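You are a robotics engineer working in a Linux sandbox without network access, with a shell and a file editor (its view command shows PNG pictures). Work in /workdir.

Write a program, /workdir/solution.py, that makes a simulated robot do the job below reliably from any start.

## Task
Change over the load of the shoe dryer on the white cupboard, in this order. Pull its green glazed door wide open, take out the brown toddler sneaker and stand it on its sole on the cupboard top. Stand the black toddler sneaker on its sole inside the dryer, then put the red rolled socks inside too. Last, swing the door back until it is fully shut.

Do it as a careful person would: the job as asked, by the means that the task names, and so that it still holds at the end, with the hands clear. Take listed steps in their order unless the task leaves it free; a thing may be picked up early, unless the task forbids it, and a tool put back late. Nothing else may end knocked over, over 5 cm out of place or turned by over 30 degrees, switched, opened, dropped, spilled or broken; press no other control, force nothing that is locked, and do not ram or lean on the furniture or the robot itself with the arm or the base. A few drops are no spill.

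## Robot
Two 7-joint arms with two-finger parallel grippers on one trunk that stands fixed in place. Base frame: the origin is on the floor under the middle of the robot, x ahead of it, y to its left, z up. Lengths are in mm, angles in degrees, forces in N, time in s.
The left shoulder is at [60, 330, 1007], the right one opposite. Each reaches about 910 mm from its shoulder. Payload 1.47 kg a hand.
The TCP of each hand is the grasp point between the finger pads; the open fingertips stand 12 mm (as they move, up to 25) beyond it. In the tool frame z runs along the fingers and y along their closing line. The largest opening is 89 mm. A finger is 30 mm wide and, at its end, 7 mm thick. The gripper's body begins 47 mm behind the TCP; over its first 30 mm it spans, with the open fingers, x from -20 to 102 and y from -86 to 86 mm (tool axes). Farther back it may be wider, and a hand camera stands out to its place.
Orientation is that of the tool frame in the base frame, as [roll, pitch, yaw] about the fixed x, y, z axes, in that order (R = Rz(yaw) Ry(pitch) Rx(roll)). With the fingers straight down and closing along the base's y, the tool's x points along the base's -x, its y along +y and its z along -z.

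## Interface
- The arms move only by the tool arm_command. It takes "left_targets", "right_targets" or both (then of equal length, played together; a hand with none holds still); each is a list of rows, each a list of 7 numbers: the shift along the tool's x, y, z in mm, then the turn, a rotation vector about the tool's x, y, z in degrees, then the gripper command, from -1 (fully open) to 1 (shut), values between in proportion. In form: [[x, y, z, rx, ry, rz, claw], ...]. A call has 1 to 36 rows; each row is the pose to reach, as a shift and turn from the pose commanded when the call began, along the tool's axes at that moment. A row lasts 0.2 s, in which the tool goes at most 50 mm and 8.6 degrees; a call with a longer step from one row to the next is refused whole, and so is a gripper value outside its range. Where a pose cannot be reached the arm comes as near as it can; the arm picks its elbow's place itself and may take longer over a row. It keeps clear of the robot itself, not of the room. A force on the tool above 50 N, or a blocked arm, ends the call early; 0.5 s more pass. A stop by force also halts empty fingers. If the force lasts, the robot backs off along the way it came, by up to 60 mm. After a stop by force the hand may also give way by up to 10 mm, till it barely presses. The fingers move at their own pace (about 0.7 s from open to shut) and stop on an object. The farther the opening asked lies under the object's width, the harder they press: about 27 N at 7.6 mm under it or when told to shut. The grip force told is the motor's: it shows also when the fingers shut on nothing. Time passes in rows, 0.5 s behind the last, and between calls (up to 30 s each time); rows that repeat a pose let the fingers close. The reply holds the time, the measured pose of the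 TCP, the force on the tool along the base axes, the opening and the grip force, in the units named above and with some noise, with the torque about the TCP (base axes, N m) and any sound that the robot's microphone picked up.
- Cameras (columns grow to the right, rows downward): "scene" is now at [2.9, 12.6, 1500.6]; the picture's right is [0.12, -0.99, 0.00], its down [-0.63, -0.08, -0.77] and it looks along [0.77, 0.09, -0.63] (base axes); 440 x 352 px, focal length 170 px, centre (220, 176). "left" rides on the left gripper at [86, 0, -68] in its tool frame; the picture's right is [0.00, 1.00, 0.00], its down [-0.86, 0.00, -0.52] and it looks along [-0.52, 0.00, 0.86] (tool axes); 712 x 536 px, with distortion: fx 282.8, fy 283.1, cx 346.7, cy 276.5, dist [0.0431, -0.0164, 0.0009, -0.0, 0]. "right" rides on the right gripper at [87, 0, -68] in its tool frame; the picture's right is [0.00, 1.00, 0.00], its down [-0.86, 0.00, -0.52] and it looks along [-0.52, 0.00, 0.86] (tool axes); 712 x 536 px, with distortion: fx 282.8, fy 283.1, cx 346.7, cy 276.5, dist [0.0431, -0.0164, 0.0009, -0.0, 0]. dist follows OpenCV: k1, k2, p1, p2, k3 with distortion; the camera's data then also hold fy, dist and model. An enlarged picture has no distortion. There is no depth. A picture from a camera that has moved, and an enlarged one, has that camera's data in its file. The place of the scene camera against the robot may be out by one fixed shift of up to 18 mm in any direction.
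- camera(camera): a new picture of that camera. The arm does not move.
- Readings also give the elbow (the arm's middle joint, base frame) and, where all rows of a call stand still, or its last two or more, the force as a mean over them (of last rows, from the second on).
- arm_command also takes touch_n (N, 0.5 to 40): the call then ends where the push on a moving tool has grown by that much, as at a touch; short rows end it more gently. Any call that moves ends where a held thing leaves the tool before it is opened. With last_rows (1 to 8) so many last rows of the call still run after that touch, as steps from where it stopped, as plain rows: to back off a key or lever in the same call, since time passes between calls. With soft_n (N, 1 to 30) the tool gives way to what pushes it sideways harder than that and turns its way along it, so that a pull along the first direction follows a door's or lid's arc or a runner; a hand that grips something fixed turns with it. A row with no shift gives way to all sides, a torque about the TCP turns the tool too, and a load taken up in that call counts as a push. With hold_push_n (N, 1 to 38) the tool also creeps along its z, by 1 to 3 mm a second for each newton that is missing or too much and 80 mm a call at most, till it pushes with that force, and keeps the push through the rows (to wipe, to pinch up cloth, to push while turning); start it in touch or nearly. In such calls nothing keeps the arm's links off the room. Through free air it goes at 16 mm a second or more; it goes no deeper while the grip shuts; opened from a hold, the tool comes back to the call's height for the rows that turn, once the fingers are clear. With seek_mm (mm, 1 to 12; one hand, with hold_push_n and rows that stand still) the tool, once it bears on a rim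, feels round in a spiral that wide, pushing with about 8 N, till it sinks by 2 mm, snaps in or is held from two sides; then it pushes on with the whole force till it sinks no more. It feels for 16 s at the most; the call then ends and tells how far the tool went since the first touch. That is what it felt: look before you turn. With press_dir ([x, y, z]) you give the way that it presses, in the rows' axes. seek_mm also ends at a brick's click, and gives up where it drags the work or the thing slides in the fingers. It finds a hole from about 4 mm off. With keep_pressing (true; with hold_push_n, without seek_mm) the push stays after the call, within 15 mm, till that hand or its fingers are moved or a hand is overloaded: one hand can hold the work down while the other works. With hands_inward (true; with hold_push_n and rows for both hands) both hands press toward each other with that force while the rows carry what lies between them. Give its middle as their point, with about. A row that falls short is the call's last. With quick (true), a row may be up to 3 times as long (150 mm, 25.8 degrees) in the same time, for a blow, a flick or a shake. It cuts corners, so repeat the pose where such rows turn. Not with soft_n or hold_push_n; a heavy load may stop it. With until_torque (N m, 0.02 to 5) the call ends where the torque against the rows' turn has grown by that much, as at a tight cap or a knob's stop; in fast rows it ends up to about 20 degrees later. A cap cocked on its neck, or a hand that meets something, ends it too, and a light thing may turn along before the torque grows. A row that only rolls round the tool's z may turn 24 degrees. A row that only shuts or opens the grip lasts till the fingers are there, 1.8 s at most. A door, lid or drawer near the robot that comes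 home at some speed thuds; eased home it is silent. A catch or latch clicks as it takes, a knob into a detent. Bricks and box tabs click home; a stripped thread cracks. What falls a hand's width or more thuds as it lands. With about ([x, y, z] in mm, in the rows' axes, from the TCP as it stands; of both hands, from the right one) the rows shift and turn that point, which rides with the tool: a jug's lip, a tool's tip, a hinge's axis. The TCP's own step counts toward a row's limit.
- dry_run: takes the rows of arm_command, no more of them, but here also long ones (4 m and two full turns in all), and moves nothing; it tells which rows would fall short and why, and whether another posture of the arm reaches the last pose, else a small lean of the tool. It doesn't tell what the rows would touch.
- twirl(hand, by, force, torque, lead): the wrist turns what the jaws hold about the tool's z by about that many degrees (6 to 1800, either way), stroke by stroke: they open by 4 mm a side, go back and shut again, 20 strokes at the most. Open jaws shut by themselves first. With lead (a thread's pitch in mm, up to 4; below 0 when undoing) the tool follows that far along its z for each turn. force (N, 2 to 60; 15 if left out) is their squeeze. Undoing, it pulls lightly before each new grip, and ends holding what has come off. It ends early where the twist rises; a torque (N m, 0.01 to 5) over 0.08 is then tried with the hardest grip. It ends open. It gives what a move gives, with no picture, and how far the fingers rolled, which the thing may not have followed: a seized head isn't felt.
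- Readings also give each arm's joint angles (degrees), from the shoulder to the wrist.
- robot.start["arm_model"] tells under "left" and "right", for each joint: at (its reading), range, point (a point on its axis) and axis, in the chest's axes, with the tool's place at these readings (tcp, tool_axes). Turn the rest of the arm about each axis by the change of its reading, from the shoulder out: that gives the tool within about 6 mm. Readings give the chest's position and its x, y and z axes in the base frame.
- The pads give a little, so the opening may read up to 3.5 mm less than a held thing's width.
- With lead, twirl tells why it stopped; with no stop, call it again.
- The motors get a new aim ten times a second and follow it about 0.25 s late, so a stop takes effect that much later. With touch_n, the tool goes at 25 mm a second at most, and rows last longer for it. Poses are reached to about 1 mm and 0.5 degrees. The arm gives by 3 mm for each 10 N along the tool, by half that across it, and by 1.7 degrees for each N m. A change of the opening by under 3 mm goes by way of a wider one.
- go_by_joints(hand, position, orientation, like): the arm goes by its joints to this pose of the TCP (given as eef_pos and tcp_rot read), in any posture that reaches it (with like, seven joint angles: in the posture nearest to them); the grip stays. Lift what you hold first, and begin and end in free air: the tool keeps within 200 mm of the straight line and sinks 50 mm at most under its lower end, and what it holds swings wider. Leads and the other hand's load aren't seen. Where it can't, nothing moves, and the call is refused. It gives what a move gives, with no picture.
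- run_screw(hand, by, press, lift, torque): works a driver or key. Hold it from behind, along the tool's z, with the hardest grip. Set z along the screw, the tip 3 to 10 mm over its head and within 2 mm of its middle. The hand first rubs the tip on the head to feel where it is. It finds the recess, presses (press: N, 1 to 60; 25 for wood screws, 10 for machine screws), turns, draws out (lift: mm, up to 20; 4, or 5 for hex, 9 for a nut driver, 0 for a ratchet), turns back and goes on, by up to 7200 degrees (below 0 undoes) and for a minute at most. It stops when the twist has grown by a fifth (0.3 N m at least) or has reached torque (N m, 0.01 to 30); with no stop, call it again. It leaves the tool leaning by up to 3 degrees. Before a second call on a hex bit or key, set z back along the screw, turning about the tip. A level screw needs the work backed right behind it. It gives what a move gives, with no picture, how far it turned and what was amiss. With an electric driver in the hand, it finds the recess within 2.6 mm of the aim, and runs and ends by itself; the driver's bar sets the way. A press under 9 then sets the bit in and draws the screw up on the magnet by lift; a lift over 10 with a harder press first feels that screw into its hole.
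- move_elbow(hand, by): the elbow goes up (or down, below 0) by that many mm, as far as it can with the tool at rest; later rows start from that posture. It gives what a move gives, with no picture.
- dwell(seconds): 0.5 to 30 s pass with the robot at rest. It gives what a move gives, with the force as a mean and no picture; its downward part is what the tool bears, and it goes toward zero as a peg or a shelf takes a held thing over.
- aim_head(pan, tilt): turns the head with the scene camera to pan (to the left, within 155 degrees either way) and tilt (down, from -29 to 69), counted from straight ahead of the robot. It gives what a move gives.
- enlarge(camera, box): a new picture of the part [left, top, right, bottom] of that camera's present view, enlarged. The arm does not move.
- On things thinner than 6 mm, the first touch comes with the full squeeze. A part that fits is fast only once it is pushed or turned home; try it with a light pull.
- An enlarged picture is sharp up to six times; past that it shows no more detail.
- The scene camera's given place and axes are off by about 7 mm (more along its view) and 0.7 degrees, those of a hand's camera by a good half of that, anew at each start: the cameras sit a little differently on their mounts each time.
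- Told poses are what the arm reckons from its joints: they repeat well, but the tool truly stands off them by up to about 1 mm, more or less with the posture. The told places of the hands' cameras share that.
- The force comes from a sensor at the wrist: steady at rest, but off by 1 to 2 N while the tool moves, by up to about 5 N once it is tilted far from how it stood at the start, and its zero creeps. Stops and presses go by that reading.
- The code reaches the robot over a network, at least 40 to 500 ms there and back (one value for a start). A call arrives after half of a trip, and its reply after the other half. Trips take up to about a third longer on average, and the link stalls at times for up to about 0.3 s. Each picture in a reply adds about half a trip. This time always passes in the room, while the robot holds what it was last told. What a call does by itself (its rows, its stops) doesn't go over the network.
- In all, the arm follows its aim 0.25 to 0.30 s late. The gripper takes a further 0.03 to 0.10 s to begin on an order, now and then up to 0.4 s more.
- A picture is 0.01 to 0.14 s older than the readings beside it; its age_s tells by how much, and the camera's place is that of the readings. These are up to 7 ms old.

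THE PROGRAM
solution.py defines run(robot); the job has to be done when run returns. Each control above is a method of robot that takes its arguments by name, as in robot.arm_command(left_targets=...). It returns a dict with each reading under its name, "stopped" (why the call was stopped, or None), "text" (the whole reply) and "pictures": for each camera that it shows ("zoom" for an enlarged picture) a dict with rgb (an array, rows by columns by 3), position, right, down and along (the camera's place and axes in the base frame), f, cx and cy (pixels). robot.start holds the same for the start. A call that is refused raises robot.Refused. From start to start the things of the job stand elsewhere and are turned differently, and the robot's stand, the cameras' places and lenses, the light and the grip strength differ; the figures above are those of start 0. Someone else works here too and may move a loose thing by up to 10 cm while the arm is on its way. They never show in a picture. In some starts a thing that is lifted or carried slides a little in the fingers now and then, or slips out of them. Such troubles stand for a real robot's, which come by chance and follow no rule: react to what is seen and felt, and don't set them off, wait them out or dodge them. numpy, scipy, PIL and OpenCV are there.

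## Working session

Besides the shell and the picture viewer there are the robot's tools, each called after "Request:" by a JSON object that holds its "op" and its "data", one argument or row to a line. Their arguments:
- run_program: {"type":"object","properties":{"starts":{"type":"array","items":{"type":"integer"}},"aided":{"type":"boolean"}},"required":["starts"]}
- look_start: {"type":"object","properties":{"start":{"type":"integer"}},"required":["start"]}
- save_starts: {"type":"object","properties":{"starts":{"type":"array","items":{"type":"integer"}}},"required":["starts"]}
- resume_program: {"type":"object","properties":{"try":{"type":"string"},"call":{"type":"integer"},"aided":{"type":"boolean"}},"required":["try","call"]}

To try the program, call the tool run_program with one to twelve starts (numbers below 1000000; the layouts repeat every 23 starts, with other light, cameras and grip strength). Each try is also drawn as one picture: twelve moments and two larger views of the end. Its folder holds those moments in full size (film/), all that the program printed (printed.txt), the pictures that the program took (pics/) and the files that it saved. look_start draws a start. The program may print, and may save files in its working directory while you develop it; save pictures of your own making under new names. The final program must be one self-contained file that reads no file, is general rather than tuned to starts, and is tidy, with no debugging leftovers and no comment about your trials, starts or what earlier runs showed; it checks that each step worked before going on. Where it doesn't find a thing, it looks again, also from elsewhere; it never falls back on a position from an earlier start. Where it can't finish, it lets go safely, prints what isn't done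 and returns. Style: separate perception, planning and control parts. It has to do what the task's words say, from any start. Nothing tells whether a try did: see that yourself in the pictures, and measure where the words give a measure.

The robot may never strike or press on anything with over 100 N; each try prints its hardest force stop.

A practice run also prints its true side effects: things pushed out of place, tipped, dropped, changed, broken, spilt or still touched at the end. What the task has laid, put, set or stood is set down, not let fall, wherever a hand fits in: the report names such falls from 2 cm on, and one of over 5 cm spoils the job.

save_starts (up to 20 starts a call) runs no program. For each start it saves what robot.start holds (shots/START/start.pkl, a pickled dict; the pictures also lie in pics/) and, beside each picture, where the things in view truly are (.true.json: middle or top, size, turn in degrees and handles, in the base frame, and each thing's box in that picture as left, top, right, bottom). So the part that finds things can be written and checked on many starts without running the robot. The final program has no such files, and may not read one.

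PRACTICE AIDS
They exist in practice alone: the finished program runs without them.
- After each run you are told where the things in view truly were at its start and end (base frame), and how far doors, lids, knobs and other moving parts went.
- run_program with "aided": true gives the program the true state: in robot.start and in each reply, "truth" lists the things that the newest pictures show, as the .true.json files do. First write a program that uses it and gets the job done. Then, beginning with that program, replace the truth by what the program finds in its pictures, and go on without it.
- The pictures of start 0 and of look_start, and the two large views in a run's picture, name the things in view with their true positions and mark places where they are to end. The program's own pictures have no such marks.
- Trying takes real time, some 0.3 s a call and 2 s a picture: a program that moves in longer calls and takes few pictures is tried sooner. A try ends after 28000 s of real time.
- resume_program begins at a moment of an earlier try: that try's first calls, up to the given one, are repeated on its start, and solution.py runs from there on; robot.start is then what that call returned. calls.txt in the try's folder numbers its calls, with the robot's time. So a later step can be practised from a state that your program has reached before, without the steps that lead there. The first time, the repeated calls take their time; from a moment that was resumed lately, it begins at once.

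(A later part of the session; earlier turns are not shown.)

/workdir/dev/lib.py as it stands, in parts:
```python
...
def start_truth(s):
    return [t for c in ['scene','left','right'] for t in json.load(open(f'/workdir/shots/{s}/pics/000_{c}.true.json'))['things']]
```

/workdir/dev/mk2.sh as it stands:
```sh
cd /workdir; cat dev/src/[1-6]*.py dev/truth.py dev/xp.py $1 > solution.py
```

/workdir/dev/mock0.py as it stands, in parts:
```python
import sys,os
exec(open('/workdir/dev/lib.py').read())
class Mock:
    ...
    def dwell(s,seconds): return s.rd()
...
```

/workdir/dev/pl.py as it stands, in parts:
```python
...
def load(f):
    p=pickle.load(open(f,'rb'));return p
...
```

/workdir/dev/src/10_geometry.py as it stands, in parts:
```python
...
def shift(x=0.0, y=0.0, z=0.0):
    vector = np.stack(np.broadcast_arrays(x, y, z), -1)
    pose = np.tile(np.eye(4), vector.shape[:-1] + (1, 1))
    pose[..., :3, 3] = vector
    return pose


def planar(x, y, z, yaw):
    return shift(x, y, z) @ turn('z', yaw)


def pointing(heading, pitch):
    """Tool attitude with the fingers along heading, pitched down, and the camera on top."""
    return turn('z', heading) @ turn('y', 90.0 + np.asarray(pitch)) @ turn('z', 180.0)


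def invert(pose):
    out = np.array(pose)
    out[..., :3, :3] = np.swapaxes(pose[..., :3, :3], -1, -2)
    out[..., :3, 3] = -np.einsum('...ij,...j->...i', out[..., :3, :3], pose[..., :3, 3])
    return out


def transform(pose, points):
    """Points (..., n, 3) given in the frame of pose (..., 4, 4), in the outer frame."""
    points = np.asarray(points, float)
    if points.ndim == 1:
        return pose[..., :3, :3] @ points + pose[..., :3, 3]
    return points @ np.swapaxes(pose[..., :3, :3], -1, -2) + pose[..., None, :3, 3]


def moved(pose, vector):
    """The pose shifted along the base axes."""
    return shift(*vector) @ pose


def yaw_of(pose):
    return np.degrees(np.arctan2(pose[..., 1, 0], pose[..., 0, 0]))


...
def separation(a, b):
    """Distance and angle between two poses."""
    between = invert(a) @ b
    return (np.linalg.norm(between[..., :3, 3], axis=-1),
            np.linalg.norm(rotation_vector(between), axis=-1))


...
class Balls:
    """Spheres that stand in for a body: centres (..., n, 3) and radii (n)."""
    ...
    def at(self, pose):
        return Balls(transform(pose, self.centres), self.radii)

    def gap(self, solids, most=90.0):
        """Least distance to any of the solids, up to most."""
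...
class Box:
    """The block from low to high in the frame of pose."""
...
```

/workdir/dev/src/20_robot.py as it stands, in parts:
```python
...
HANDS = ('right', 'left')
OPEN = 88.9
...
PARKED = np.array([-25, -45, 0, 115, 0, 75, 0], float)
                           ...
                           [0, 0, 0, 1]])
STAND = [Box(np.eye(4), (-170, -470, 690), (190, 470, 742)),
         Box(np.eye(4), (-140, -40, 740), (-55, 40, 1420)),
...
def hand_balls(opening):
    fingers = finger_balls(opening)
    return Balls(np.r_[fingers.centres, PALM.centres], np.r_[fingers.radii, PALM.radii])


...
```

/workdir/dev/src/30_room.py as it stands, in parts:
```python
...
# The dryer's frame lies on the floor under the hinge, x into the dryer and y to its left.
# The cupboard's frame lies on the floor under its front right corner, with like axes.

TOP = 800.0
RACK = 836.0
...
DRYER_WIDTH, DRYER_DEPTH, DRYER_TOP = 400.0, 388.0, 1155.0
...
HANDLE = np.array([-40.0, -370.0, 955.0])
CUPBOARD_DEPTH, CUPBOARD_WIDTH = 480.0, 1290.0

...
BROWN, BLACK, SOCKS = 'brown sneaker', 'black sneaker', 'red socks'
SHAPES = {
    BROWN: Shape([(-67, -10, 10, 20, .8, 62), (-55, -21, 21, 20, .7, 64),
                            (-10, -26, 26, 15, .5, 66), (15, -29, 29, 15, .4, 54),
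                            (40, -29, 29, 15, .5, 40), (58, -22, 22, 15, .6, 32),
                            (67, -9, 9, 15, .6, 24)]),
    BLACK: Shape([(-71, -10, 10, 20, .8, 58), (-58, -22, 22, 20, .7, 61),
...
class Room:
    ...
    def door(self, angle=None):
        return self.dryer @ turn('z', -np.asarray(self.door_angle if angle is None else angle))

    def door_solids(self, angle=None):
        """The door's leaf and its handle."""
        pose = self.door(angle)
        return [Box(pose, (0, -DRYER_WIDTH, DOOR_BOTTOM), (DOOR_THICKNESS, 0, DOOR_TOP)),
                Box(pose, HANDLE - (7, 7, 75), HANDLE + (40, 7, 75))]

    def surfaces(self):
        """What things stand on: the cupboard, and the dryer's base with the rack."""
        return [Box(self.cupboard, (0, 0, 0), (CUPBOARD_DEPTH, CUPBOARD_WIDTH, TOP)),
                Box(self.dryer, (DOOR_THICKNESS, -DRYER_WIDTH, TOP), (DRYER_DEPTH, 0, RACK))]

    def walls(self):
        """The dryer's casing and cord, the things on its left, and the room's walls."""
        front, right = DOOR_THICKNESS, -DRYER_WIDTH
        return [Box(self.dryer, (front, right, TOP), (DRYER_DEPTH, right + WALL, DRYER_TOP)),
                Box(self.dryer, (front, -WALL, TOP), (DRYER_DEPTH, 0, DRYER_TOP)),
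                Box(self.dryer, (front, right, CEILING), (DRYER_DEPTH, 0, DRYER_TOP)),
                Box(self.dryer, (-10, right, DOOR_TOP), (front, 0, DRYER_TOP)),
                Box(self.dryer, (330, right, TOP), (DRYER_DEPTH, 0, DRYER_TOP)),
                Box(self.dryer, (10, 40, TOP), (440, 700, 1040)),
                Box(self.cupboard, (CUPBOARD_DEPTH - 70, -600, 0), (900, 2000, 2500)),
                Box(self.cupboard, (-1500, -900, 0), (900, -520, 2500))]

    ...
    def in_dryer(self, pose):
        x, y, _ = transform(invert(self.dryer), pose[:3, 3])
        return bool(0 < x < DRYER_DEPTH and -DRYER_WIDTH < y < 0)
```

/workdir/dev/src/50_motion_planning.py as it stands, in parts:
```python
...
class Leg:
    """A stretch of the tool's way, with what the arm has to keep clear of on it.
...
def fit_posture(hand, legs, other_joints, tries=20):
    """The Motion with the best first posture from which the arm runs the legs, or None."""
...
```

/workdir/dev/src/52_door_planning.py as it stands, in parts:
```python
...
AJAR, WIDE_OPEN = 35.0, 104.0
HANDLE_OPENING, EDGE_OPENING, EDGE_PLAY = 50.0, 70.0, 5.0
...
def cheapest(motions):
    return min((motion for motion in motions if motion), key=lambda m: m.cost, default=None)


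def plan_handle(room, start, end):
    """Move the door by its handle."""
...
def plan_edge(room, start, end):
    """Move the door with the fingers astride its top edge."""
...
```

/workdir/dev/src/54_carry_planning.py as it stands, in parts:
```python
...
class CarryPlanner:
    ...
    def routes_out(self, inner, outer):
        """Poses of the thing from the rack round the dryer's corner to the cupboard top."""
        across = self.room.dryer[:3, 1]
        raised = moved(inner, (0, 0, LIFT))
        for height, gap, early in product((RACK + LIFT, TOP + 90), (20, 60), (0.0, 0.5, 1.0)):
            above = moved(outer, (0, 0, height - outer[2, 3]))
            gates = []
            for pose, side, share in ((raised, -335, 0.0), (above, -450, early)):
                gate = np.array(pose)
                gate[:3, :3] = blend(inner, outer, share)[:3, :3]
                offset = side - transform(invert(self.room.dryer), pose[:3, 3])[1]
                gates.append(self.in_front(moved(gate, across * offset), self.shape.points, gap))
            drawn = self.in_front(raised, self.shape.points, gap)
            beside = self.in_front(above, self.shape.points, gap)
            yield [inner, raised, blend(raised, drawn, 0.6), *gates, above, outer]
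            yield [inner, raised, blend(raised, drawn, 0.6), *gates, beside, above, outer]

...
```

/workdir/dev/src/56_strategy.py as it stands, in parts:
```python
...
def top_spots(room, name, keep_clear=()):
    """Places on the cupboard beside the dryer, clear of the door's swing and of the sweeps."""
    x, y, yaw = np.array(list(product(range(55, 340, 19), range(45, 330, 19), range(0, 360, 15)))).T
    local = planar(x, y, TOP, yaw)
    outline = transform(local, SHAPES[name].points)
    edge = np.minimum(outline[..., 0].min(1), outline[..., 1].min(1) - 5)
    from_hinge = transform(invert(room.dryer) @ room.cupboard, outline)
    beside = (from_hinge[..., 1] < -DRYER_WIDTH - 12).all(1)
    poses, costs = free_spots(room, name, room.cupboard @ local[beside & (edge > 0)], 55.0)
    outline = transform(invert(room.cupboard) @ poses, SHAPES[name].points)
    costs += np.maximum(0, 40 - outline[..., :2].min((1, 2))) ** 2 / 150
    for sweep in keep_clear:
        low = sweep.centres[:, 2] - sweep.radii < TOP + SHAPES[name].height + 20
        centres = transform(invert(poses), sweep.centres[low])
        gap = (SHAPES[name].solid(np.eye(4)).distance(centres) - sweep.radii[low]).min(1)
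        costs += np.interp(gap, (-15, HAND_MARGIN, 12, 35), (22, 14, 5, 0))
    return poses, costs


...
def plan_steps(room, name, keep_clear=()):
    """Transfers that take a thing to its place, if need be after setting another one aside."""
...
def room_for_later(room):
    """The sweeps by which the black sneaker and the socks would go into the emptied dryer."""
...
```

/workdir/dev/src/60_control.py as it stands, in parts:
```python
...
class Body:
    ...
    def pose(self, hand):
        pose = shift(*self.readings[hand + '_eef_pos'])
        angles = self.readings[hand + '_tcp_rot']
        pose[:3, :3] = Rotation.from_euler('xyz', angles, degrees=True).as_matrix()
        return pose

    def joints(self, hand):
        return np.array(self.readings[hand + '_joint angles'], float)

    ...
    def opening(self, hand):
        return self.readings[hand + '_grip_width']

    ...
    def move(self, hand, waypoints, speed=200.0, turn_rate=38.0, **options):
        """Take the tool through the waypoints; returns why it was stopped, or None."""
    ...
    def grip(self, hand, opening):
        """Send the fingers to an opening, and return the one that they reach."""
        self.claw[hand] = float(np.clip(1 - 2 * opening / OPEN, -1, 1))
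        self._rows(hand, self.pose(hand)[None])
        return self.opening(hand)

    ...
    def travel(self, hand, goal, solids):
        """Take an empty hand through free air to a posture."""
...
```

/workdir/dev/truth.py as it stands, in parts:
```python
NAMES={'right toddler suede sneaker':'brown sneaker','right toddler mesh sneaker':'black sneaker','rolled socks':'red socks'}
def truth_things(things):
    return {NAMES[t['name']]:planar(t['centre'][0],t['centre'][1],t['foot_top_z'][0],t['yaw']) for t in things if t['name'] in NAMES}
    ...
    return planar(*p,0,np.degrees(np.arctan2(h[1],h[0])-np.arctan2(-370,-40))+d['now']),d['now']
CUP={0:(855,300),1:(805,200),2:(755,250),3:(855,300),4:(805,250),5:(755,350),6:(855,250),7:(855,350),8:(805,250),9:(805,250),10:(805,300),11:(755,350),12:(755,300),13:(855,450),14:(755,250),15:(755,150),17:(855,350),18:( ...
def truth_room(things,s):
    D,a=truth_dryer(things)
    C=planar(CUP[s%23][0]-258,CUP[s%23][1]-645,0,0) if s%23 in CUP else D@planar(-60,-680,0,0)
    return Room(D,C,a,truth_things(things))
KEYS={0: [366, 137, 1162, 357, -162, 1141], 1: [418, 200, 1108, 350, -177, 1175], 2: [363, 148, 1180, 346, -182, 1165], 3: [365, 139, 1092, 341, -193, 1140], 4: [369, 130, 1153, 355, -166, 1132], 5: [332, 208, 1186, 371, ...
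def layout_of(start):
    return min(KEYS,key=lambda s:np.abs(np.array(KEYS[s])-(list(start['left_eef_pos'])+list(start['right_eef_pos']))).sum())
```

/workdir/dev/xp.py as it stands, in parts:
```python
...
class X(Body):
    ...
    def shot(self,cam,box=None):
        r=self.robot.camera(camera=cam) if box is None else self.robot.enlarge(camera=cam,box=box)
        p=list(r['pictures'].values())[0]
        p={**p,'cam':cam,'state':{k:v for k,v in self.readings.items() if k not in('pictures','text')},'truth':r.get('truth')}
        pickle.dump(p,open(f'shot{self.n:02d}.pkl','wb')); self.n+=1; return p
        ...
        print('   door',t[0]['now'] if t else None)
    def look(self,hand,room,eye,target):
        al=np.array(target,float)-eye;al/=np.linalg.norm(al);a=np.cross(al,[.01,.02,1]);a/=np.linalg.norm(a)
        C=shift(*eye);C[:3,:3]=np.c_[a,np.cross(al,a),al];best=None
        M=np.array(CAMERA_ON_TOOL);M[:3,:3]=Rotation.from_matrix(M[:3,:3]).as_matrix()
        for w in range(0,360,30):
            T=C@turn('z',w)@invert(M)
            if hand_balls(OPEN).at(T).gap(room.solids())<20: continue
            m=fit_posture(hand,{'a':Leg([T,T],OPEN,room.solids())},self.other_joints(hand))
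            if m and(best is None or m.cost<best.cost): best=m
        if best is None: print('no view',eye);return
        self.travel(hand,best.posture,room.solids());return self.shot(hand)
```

View /workdir/dev/sheet.png

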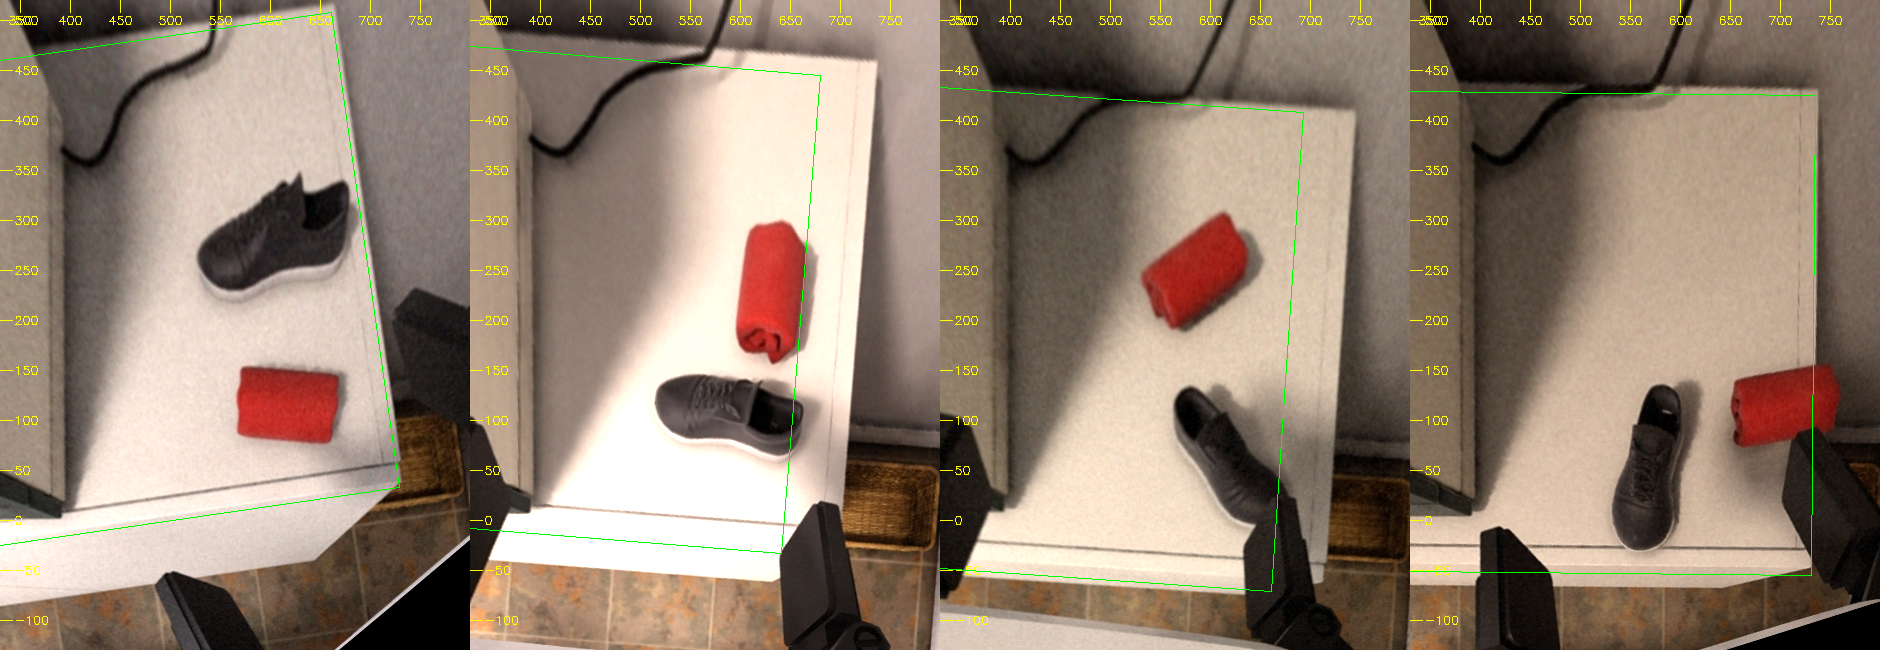

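```bash
cd /workdir/dev; python3 - <<'E'
exec(open('/workdir/dev/lib.py').read())
for s in range(23):
    T=[t for t in start_truth(s) if 'cupboard top' in t['name']]
    for f in glob.glob(f'/workdir/runs/*_start{s}/shot*.pkl'): T+=[t for t in pickle.load(open(f,'rb'))['truth'] or [] if 'cupboard top' in t['name']]
    print(s,CUP.get(s),(T[0]['top'],T[0]['yaw']) if T else None)
p='src/30_room.py';s=open(p).read()
s=s.replace("CUPBOARD_DEPTH, CUPBOARD_WIDTH = 480.0, 1290.0","CUPBOARD_DEPTH, CUPBOARD_WIDTH, CUPBOARD_DOORS = 455.0, 1290.0, 22.0")
s=s.replace("[Box(self.cupboard, (0, 0, 0), (CUPBOARD_DEPTH, CUPBOARD_WIDTH, TOP)),","[Box(self.cupboard, (-CUPBOARD_DOORS, 0, 0), (CUPBOARD_DEPTH, CUPBOARD_WIDTH, TOP)),")
s=s.replace("""                Box(self.cupboard, (CUPBOARD_DEPTH - 70, -600, 0), (900, 2000, 2500)),
""","""                Box(self.dryer, (335, right - 90, TOP), (DRYER_DEPTH + 60, right, TOP + 40)),
                Box(self.cupboard, (CUPBOARD_DEPTH - 50, -600, 0), (900, 2000, 2500)),
""")
s=s.replace("# The cupboard's frame lies on the floor under its front right corner, with like axes.","# The cupboard's frame lies on the floor under its top's front right corner, with like axes.")
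open(p,'w').write(s)
p='src/56_strategy.py';s=open(p).read()
s=s.replace("range(55, 340, 19)","range(38, 330, 19)")
s=s.replace("edge = np.minimum(outline[..., 0].min(1), outline[..., 1].min(1) - 5)","edge = np.minimum(outline[..., 0].min(1) + 18, outline[..., 1].min(1) - 5)")
s=s.replace("costs += np.maximum(0, 40 - outline[..., :2].min((1, 2))) ** 2 / 150","costs += np.maximum(0, 40 - (outline[..., :2] + (18, 0)).min((1, 2))) ** 2 / 150")
open(p,'w').write(s)
s=open('truth.py').read()
s=s.replace("""    C=planar(CUP[s%23][0]-258,CUP[s%23][1]-645,0,0) if s%23 in CUP else D@planar(-60,-680,0,0)
""","""    C=planar(CUP[s%23][0]-230,CUP[s%23][1]-645,0,0) if s%23 in CUP else D@planar(-32,-680,0,0)
    for t in things:
        if 'cupboard top' in t['name']: C=planar(*t['top'][:2],0,t['yaw']+90)@shift(-230,-645,0)
""").replace("3:(855,300),4:(805,250)","3:(855,250),4:(805,200)")
open('truth.py','w').write(s)
E
cat > src/58_view_planning.py <<'E'


# ======================================================================================
# Planning: views
# ======================================================================================

SIGHT_BELOW_FINGERS = 16.0


def plan_view(room, target, directions, distances, hands=HANDS):
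    """A Motion that sets a hand's camera at a distance from the target, with a free sight of it.

    directions are (heading, pitch) of the line of sight, the most wanted first.
    """
    solids, blinds = room.solids(), room.walls()[:5] + room.door_solids()
    motions = []
    for rank, ((heading, pitch), distance) in enumerate(product(directions, distances)):
        eye = target - pointing(heading, pitch)[:3, 2] * distance
        tool = shift(*eye) @ pointing(heading, pitch - SIGHT_BELOW_FINGERS) @ shift(*-CAMERA_PLACE)
        sight = Balls(np.linspace(eye, target, 20)[:-2], np.zeros(18))
        if sight.gap(blinds) < 25 or hand_balls(OPEN).at(tool).gap(solids) < 35:
            continue
        for hand in hands:
            motion = fit_posture(hand, {'view': Leg([tool, tool], OPEN, solids)}, PARKED)
            if motion:
                motions.append(replace(motion, cost=motion.cost + rank))
    return cheapest(motions)


def plan_top_view(room, turned=0.0):
    """A view of the cupboard top beside the dryer."""
    heading = yaw_of(room.dryer) + turned
    return plan_view(room, transform(room.dryer, (130, -540, TOP)),
                     [(heading + side, pitch) for pitch in (62, 50) for side in (10, -10, 30)],
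                     (370, 440), HANDS[:1])


def plan_rack_view(room, turned=0.0):
    """A view into the dryer."""
    heading = yaw_of(room.dryer) + turned
    return plan_view(room, transform(room.dryer, (110, -210, RACK)),
                     [(heading + side, pitch) for pitch in (48, 38) for side in (0, 20, -20)],
                     (280, 350))
E
python3 - <<'E'
p='/workdir/dev/src/20_robot.py';s=open(p).read()
old=s[s.index('CAMERA_ON_TOOL'):s.index('STAND = [')]
s=s.replace(old,"CAMERA_PLACE = np.array([86.5, 0.0, -68.0])\n")
open(p,'w').write(s)
s=open('/workdir/dev/xp.py').read();s=s[:s.index('    def look(')];open('/workdir/dev/xp.py','w').write(s)
E
cat > e7.py <<'E'
def run(robot):
    b=X(robot);lay=layout_of(robot.start);room=truth_room(robot.start['truth'],lay);print('layout',lay)
    def tr(name=None,hand=None):
        for t in b.readings.get('truth') or []:
            if NAMES.get(t['name'])==name:
                P=truth_things([t])[name];P[:3,3]=t['centre']
                print('   T',name,t['centre'],t['yaw'],'tilt',t['tilt'],t['foot_top_z'],*(['in hand',(invert(b.pose(hand))@P)[:3,3]] if hand else []));break
    def see(cam,tag,box=None):
        p=b.shot(cam,box);b.readings['truth']=p['truth'];print('   SHOT',b.n-1,cam,tag)
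        for n,P in truth_things(p['truth']).items():
            if tag not in('held',): room.things[n]=shift(z=(RACK if room.in_dryer(P) else TOP)-P[2,3])@P
        return p
    def zoom(tag):
        p=robot.start['pictures']['scene'];C=shift(*p['position']);C[:3,:3]=np.c_[p['right'],p['down'],p['along']]
        q=transform(invert(C)@room.dryer,[(u,v,z) for u in(-120,300) for v in(30,-760) for z in(780,1000)]+[(0,0,1170),(0,-400,1170)]);q=q[:,:2]/q[:,2:]*p['f']+(p['cx'],p['cy'])
        return see('scene',tag,np.clip(np.r_[q.min(0),q.max(0)],0,[440,352,440,352]).astype(int).tolist())
    def use(h):
        o=HANDS[h==HANDS[0]]
        if np.abs(b.joints(o)-PARKED).max()>12: b.travel(o,PARKED,room.solids())
    def goto(m,opening):
        use(m.hand)
        if abs(b.opening(m.hand)-opening)>2: b.grip(m.hand,opening)
        b.travel(m.hand,m.posture,room.solids())
    def view(m,tag):
        if m is None: print('NO VIEW',tag);return
        goto(m,OPEN);see(m.hand,tag)
    for h in HANDS:
        b.move(h,[moved(b.pose(h),(-50,0,120))]);b.travel(h,PARKED,room.solids())
    p=see('scene','parked');room.cupboard=truth_room(p['truth'],lay).cupboard;zoom('parked')
    view(plan_top_view(room),'top')
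    def go(m,wide,narrow,end,**kw):
        h=m.hand;goto(m,OPEN if narrow==0 else wide);see(h,'door hover');b.grip(h,wide)
        b.move(h,m.legs['reach'].waypoints[1:],speed=100);b.grip(h,narrow)
        b.move(h,m.legs['swing'].waypoints[1:],speed=100,**kw)
        b.grip(h,wide);b.move(h,m.legs['leave'].waypoints[1:]);b.door();room.door_angle=end;see(h,'door left');see('scene','door left')
    go(plan_handle(room,0,AJAR),HANDLE_OPENING,0,AJAR)
    go(plan_edge(room,AJAR,WIDE_OPEN),EDGE_OPENING,28,WIDE_OPEN)
    view(plan_rack_view(room),'rack')
    for want in SHAPES:
        for attempt in range(7):
            steps=plan_steps(room,want,room_for_later(room) if want==BROWN else ())
            if not steps: print('NO PLAN',want);break
            T=steps[0];n=T.name;m=T.motion;h=m.hand;z=m.hold[:3,2];was=room.things[n]
            print('PLAN',len(steps),n,h,round(T.cost),'x,h',m.hold[[0,2],3],'pitch',round(np.degrees(np.arctan2(-z[2],z[0]))),'skew',separation(invert(was)@m.legs['reach'].waypoints[-1],m.hold)[1].round(),'goal',T.goal[:3,3],yaw_of(T.goal).round())
            goto(m,m.legs['reach'].opening);see(h,'hover');tr(n)
            if separation(was,room.things[n])[0]>4: print('MOVED');continue
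            w=m.legs['reach'].waypoints
            b.move(h,[w[1]],speed=100);see(h,'near');tr(n)
            if separation(was,room.things[n])[0]>4: print('MOVED');b.move(h,[w[0]]);continue
            st=b.move(h,w[-1:],speed=60,touch_n=6);tr(n,h)
            wd=b.grip(h,0);tr(n,h)
            w=m.legs['carry'].waypoints
            st=b.move(h,w[1:2],speed=60);tr(n,h)
            if not st and b.opening(h)>20:
                st=b.move(h,w[2:-1],speed=150);tr(n,h);see(h,'held')
            if not st and b.opening(h)>20:
                b.move(h,[moved(w[-1],(0,0,-12))],speed=20,touch_n=3);tr(n,h)
            if st or b.opening(h)<20:
                print('LOST',b.readings['text'][-300:]);b.readings=robot.dwell(seconds=1);print(b.readings['text'][-200:]);see(h,'lost');tr(n);zoom('lost');tr(n)
                b.move(h,[b.pose(h)@shift(z=-50)]);b.grip(h,OPEN);view(plan_rack_view(room) if room.in_dryer(room.things[n]) else plan_top_view(room),'lost');tr(n)
                if [t for t in b.readings['truth'] if NAMES.get(t['name'])==n and t['tilt']>30 and n!=SOCKS]: print('FALLEN');return
                continue
            b.grip(h,m.legs['leave'].opening);tr(n,h);b.move(h,m.legs['leave'].waypoints[1:],speed=100);see(h,'left');tr(n)
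            if len(steps)==1: break
    view(plan_rack_view(room),'rack');view(plan_top_view(room),'top')
    go(plan_edge(room,WIDE_OPEN,AJAR),EDGE_OPENING,28,AJAR)
    go(plan_handle(room,AJAR,0),HANDLE_OPENING,0,0)
    use('left');use('right');zoom('end')
E
sh mk2.sh dev/e7.py
cat > t10.py <<'E'
exec(open('/workdir/dev/lib.py').read())
for s in range(23):
    room=truth_room(start_truth(s),s);a=plan_top_view(room);room.door_angle=104;b=plan_rack_view(room)
    print(s,a and round(a.cost),b and (b.hand,round(b.cost)),end=' ; ')
E
export OMP_NUM_THREADS=1 OPENBLAS_NUM_THREADS=1; python3 t10.py & python3 mock0.py 5 | grep -v " J " | cut -c1-150 | tail -12; wait
```

```text
0 (855, 300) ([855.0, 300.0, 800.0], -90.0)
1 (805, 200) ([805.0, 200.0, 800.0], -90.0)
2 (755, 250) ([755.0, 250.0, 800.0], -90.0)
3 (855, 300) ([855.0, 250.0, 800.0], -90.0)
4 (805, 250) ([805.0, 200.0, 800.0], -90.0)
5 (755, 350) ([755.0, 350.0, 800.0], -90.0)
6 (855, 250) None
7 (855, 350) None
8 (805, 250) None
9 (805, 250) ([805.0, 250.0, 800.0], -90.0)
10 (805, 300) None
11 (755, 350) ([755.0, 350.0, 800.0], -90.0)
12 (755, 300) ([755.0, 300.0, 800.0], -90.0)
13 (855, 450) ([855.0, 450.0, 800.0], -90.0)
14 (755, 250) ([755.0, 250.0, 800.0], -90.0)
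15 (755, 150) None
16 None None
17 (855, 350) ([855.0, 350.0, 800.0], -90.0)
18 (805, 400) ([805.0, 400.0, 800.0], -90.0)
19 (805, 100) ([805.0, 100.0, 800.0], -90.0)
20 (755, 250) ([755.0, 250.0, 800.0], -90.0)
21 (905, 300) ([905.0, 300.0, 800.0], -90.0)
22 (755, 250) ([755.0, 250.0, 800.0], -90.0)
0 3 ('right', 10) ; 1 4 ('left', 9) ; 2 3 ('left', 10) ; 3 4 ('right', 9) ; 4 4 ('right', 9) ; 5 4 ('left', 9) ; 6 4 ('right', 9) ; 7 4 ('left', 8) ; 8 3 ('right', 10) ; 9 3 ('left', 10) ; 10 3 ('left', 10) ; 11 4 ('right', 10) ; 12 3 ('left', 9) ; 13 6 ('left', 6) ; 14 3 ('left', 10) ; 15 4 ('right', 9) ; 16 6 ('left', 6) ; 17 4 ('left', 9) ; 18 4 ('left', 8) ; 19 3 ('right', 10) ; 20 3 ('left', 10) ; 21 4 ('left', 8) ; 22 3 ('left', 10) ;    SHOT 119 scene door left
   SHOT 120 right door hover
614.6 r 1 [282.5, 131.0, 1008.7] F [0, 0, 0] w 50.00000000000001 0 
616.2 r 5 [314.3, 93.1, 959.3] F [0, 0, 0] w 50.00000000000001 0 
617.0 r 1 [314.3, 93.1, 959.3] F [0, 0, 0] w 0.0 0 
620.2 r 13 [517.9, 1.1, 959.2] F [0, 0, 0] w 0.0 0 
621.0 r 1 [517.9, 1.1, 959.2] F [0, 0, 0] w 50.00000000000001 0 
622.2 r 3 [470.0, 13.9, 1008.8] F [0, 0, 0] w 50.00000000000001 0 
   door 0.0
   SHOT 121 right door left
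   SHOT 122 scene door left
   SHOT 123 scene end
```

```bash
cd /workdir; ls; ls dev dev/src; wc -l dev/src/*.py dev/e7.py dev/xp.py; cat dev/mk2.sh
```

```text
dev
pics
runs
shots
solution.py
start0
dev:
ak.py
base.py
cam.py
e3.py
e4.py
e5.py
e6.py
e7.py
hull.py
hull0.npz
hull1.npz
kin.py
kin0.py
lay.py
lay0.png
lay1.png
lib.py
m0.png
m1.png
mk.sh
mk2.sh
mock0.py
mont.py
o1.txt
o2.txt
ov.py
pl.py
rect.py
sheet.png
sheet.py
sheet0.png
src
summ.py
t1.py
t10.py
t2.py
t3.py
t4.py
t5.py
t6.py
t7.py
t8.py
t9.py
truth.py
xp.py

dev/src:
10_geometry.py
20_robot.py
30_room.py
50_motion_planning.py
52_door_planning.py
54_carry_planning.py
56_strategy.py
58_view_planning.py
60_control.py
  164 dev/src/10_geometry.py
  178 dev/src/20_robot.py
  116 dev/src/30_room.py
  162 dev/src/50_motion_planning.py
   60 dev/src/52_door_planning.py
  261 dev/src/54_carry_planning.py
  122 dev/src/56_strategy.py
   43 dev/src/58_view_planning.py
   98 dev/src/60_control.py
   68 dev/e7.py
   18 dev/xp.py
 1290 total
cd /workdir; cat dev/src/[1-6]*.py dev/truth.py dev/xp.py $1 > solution.py
```

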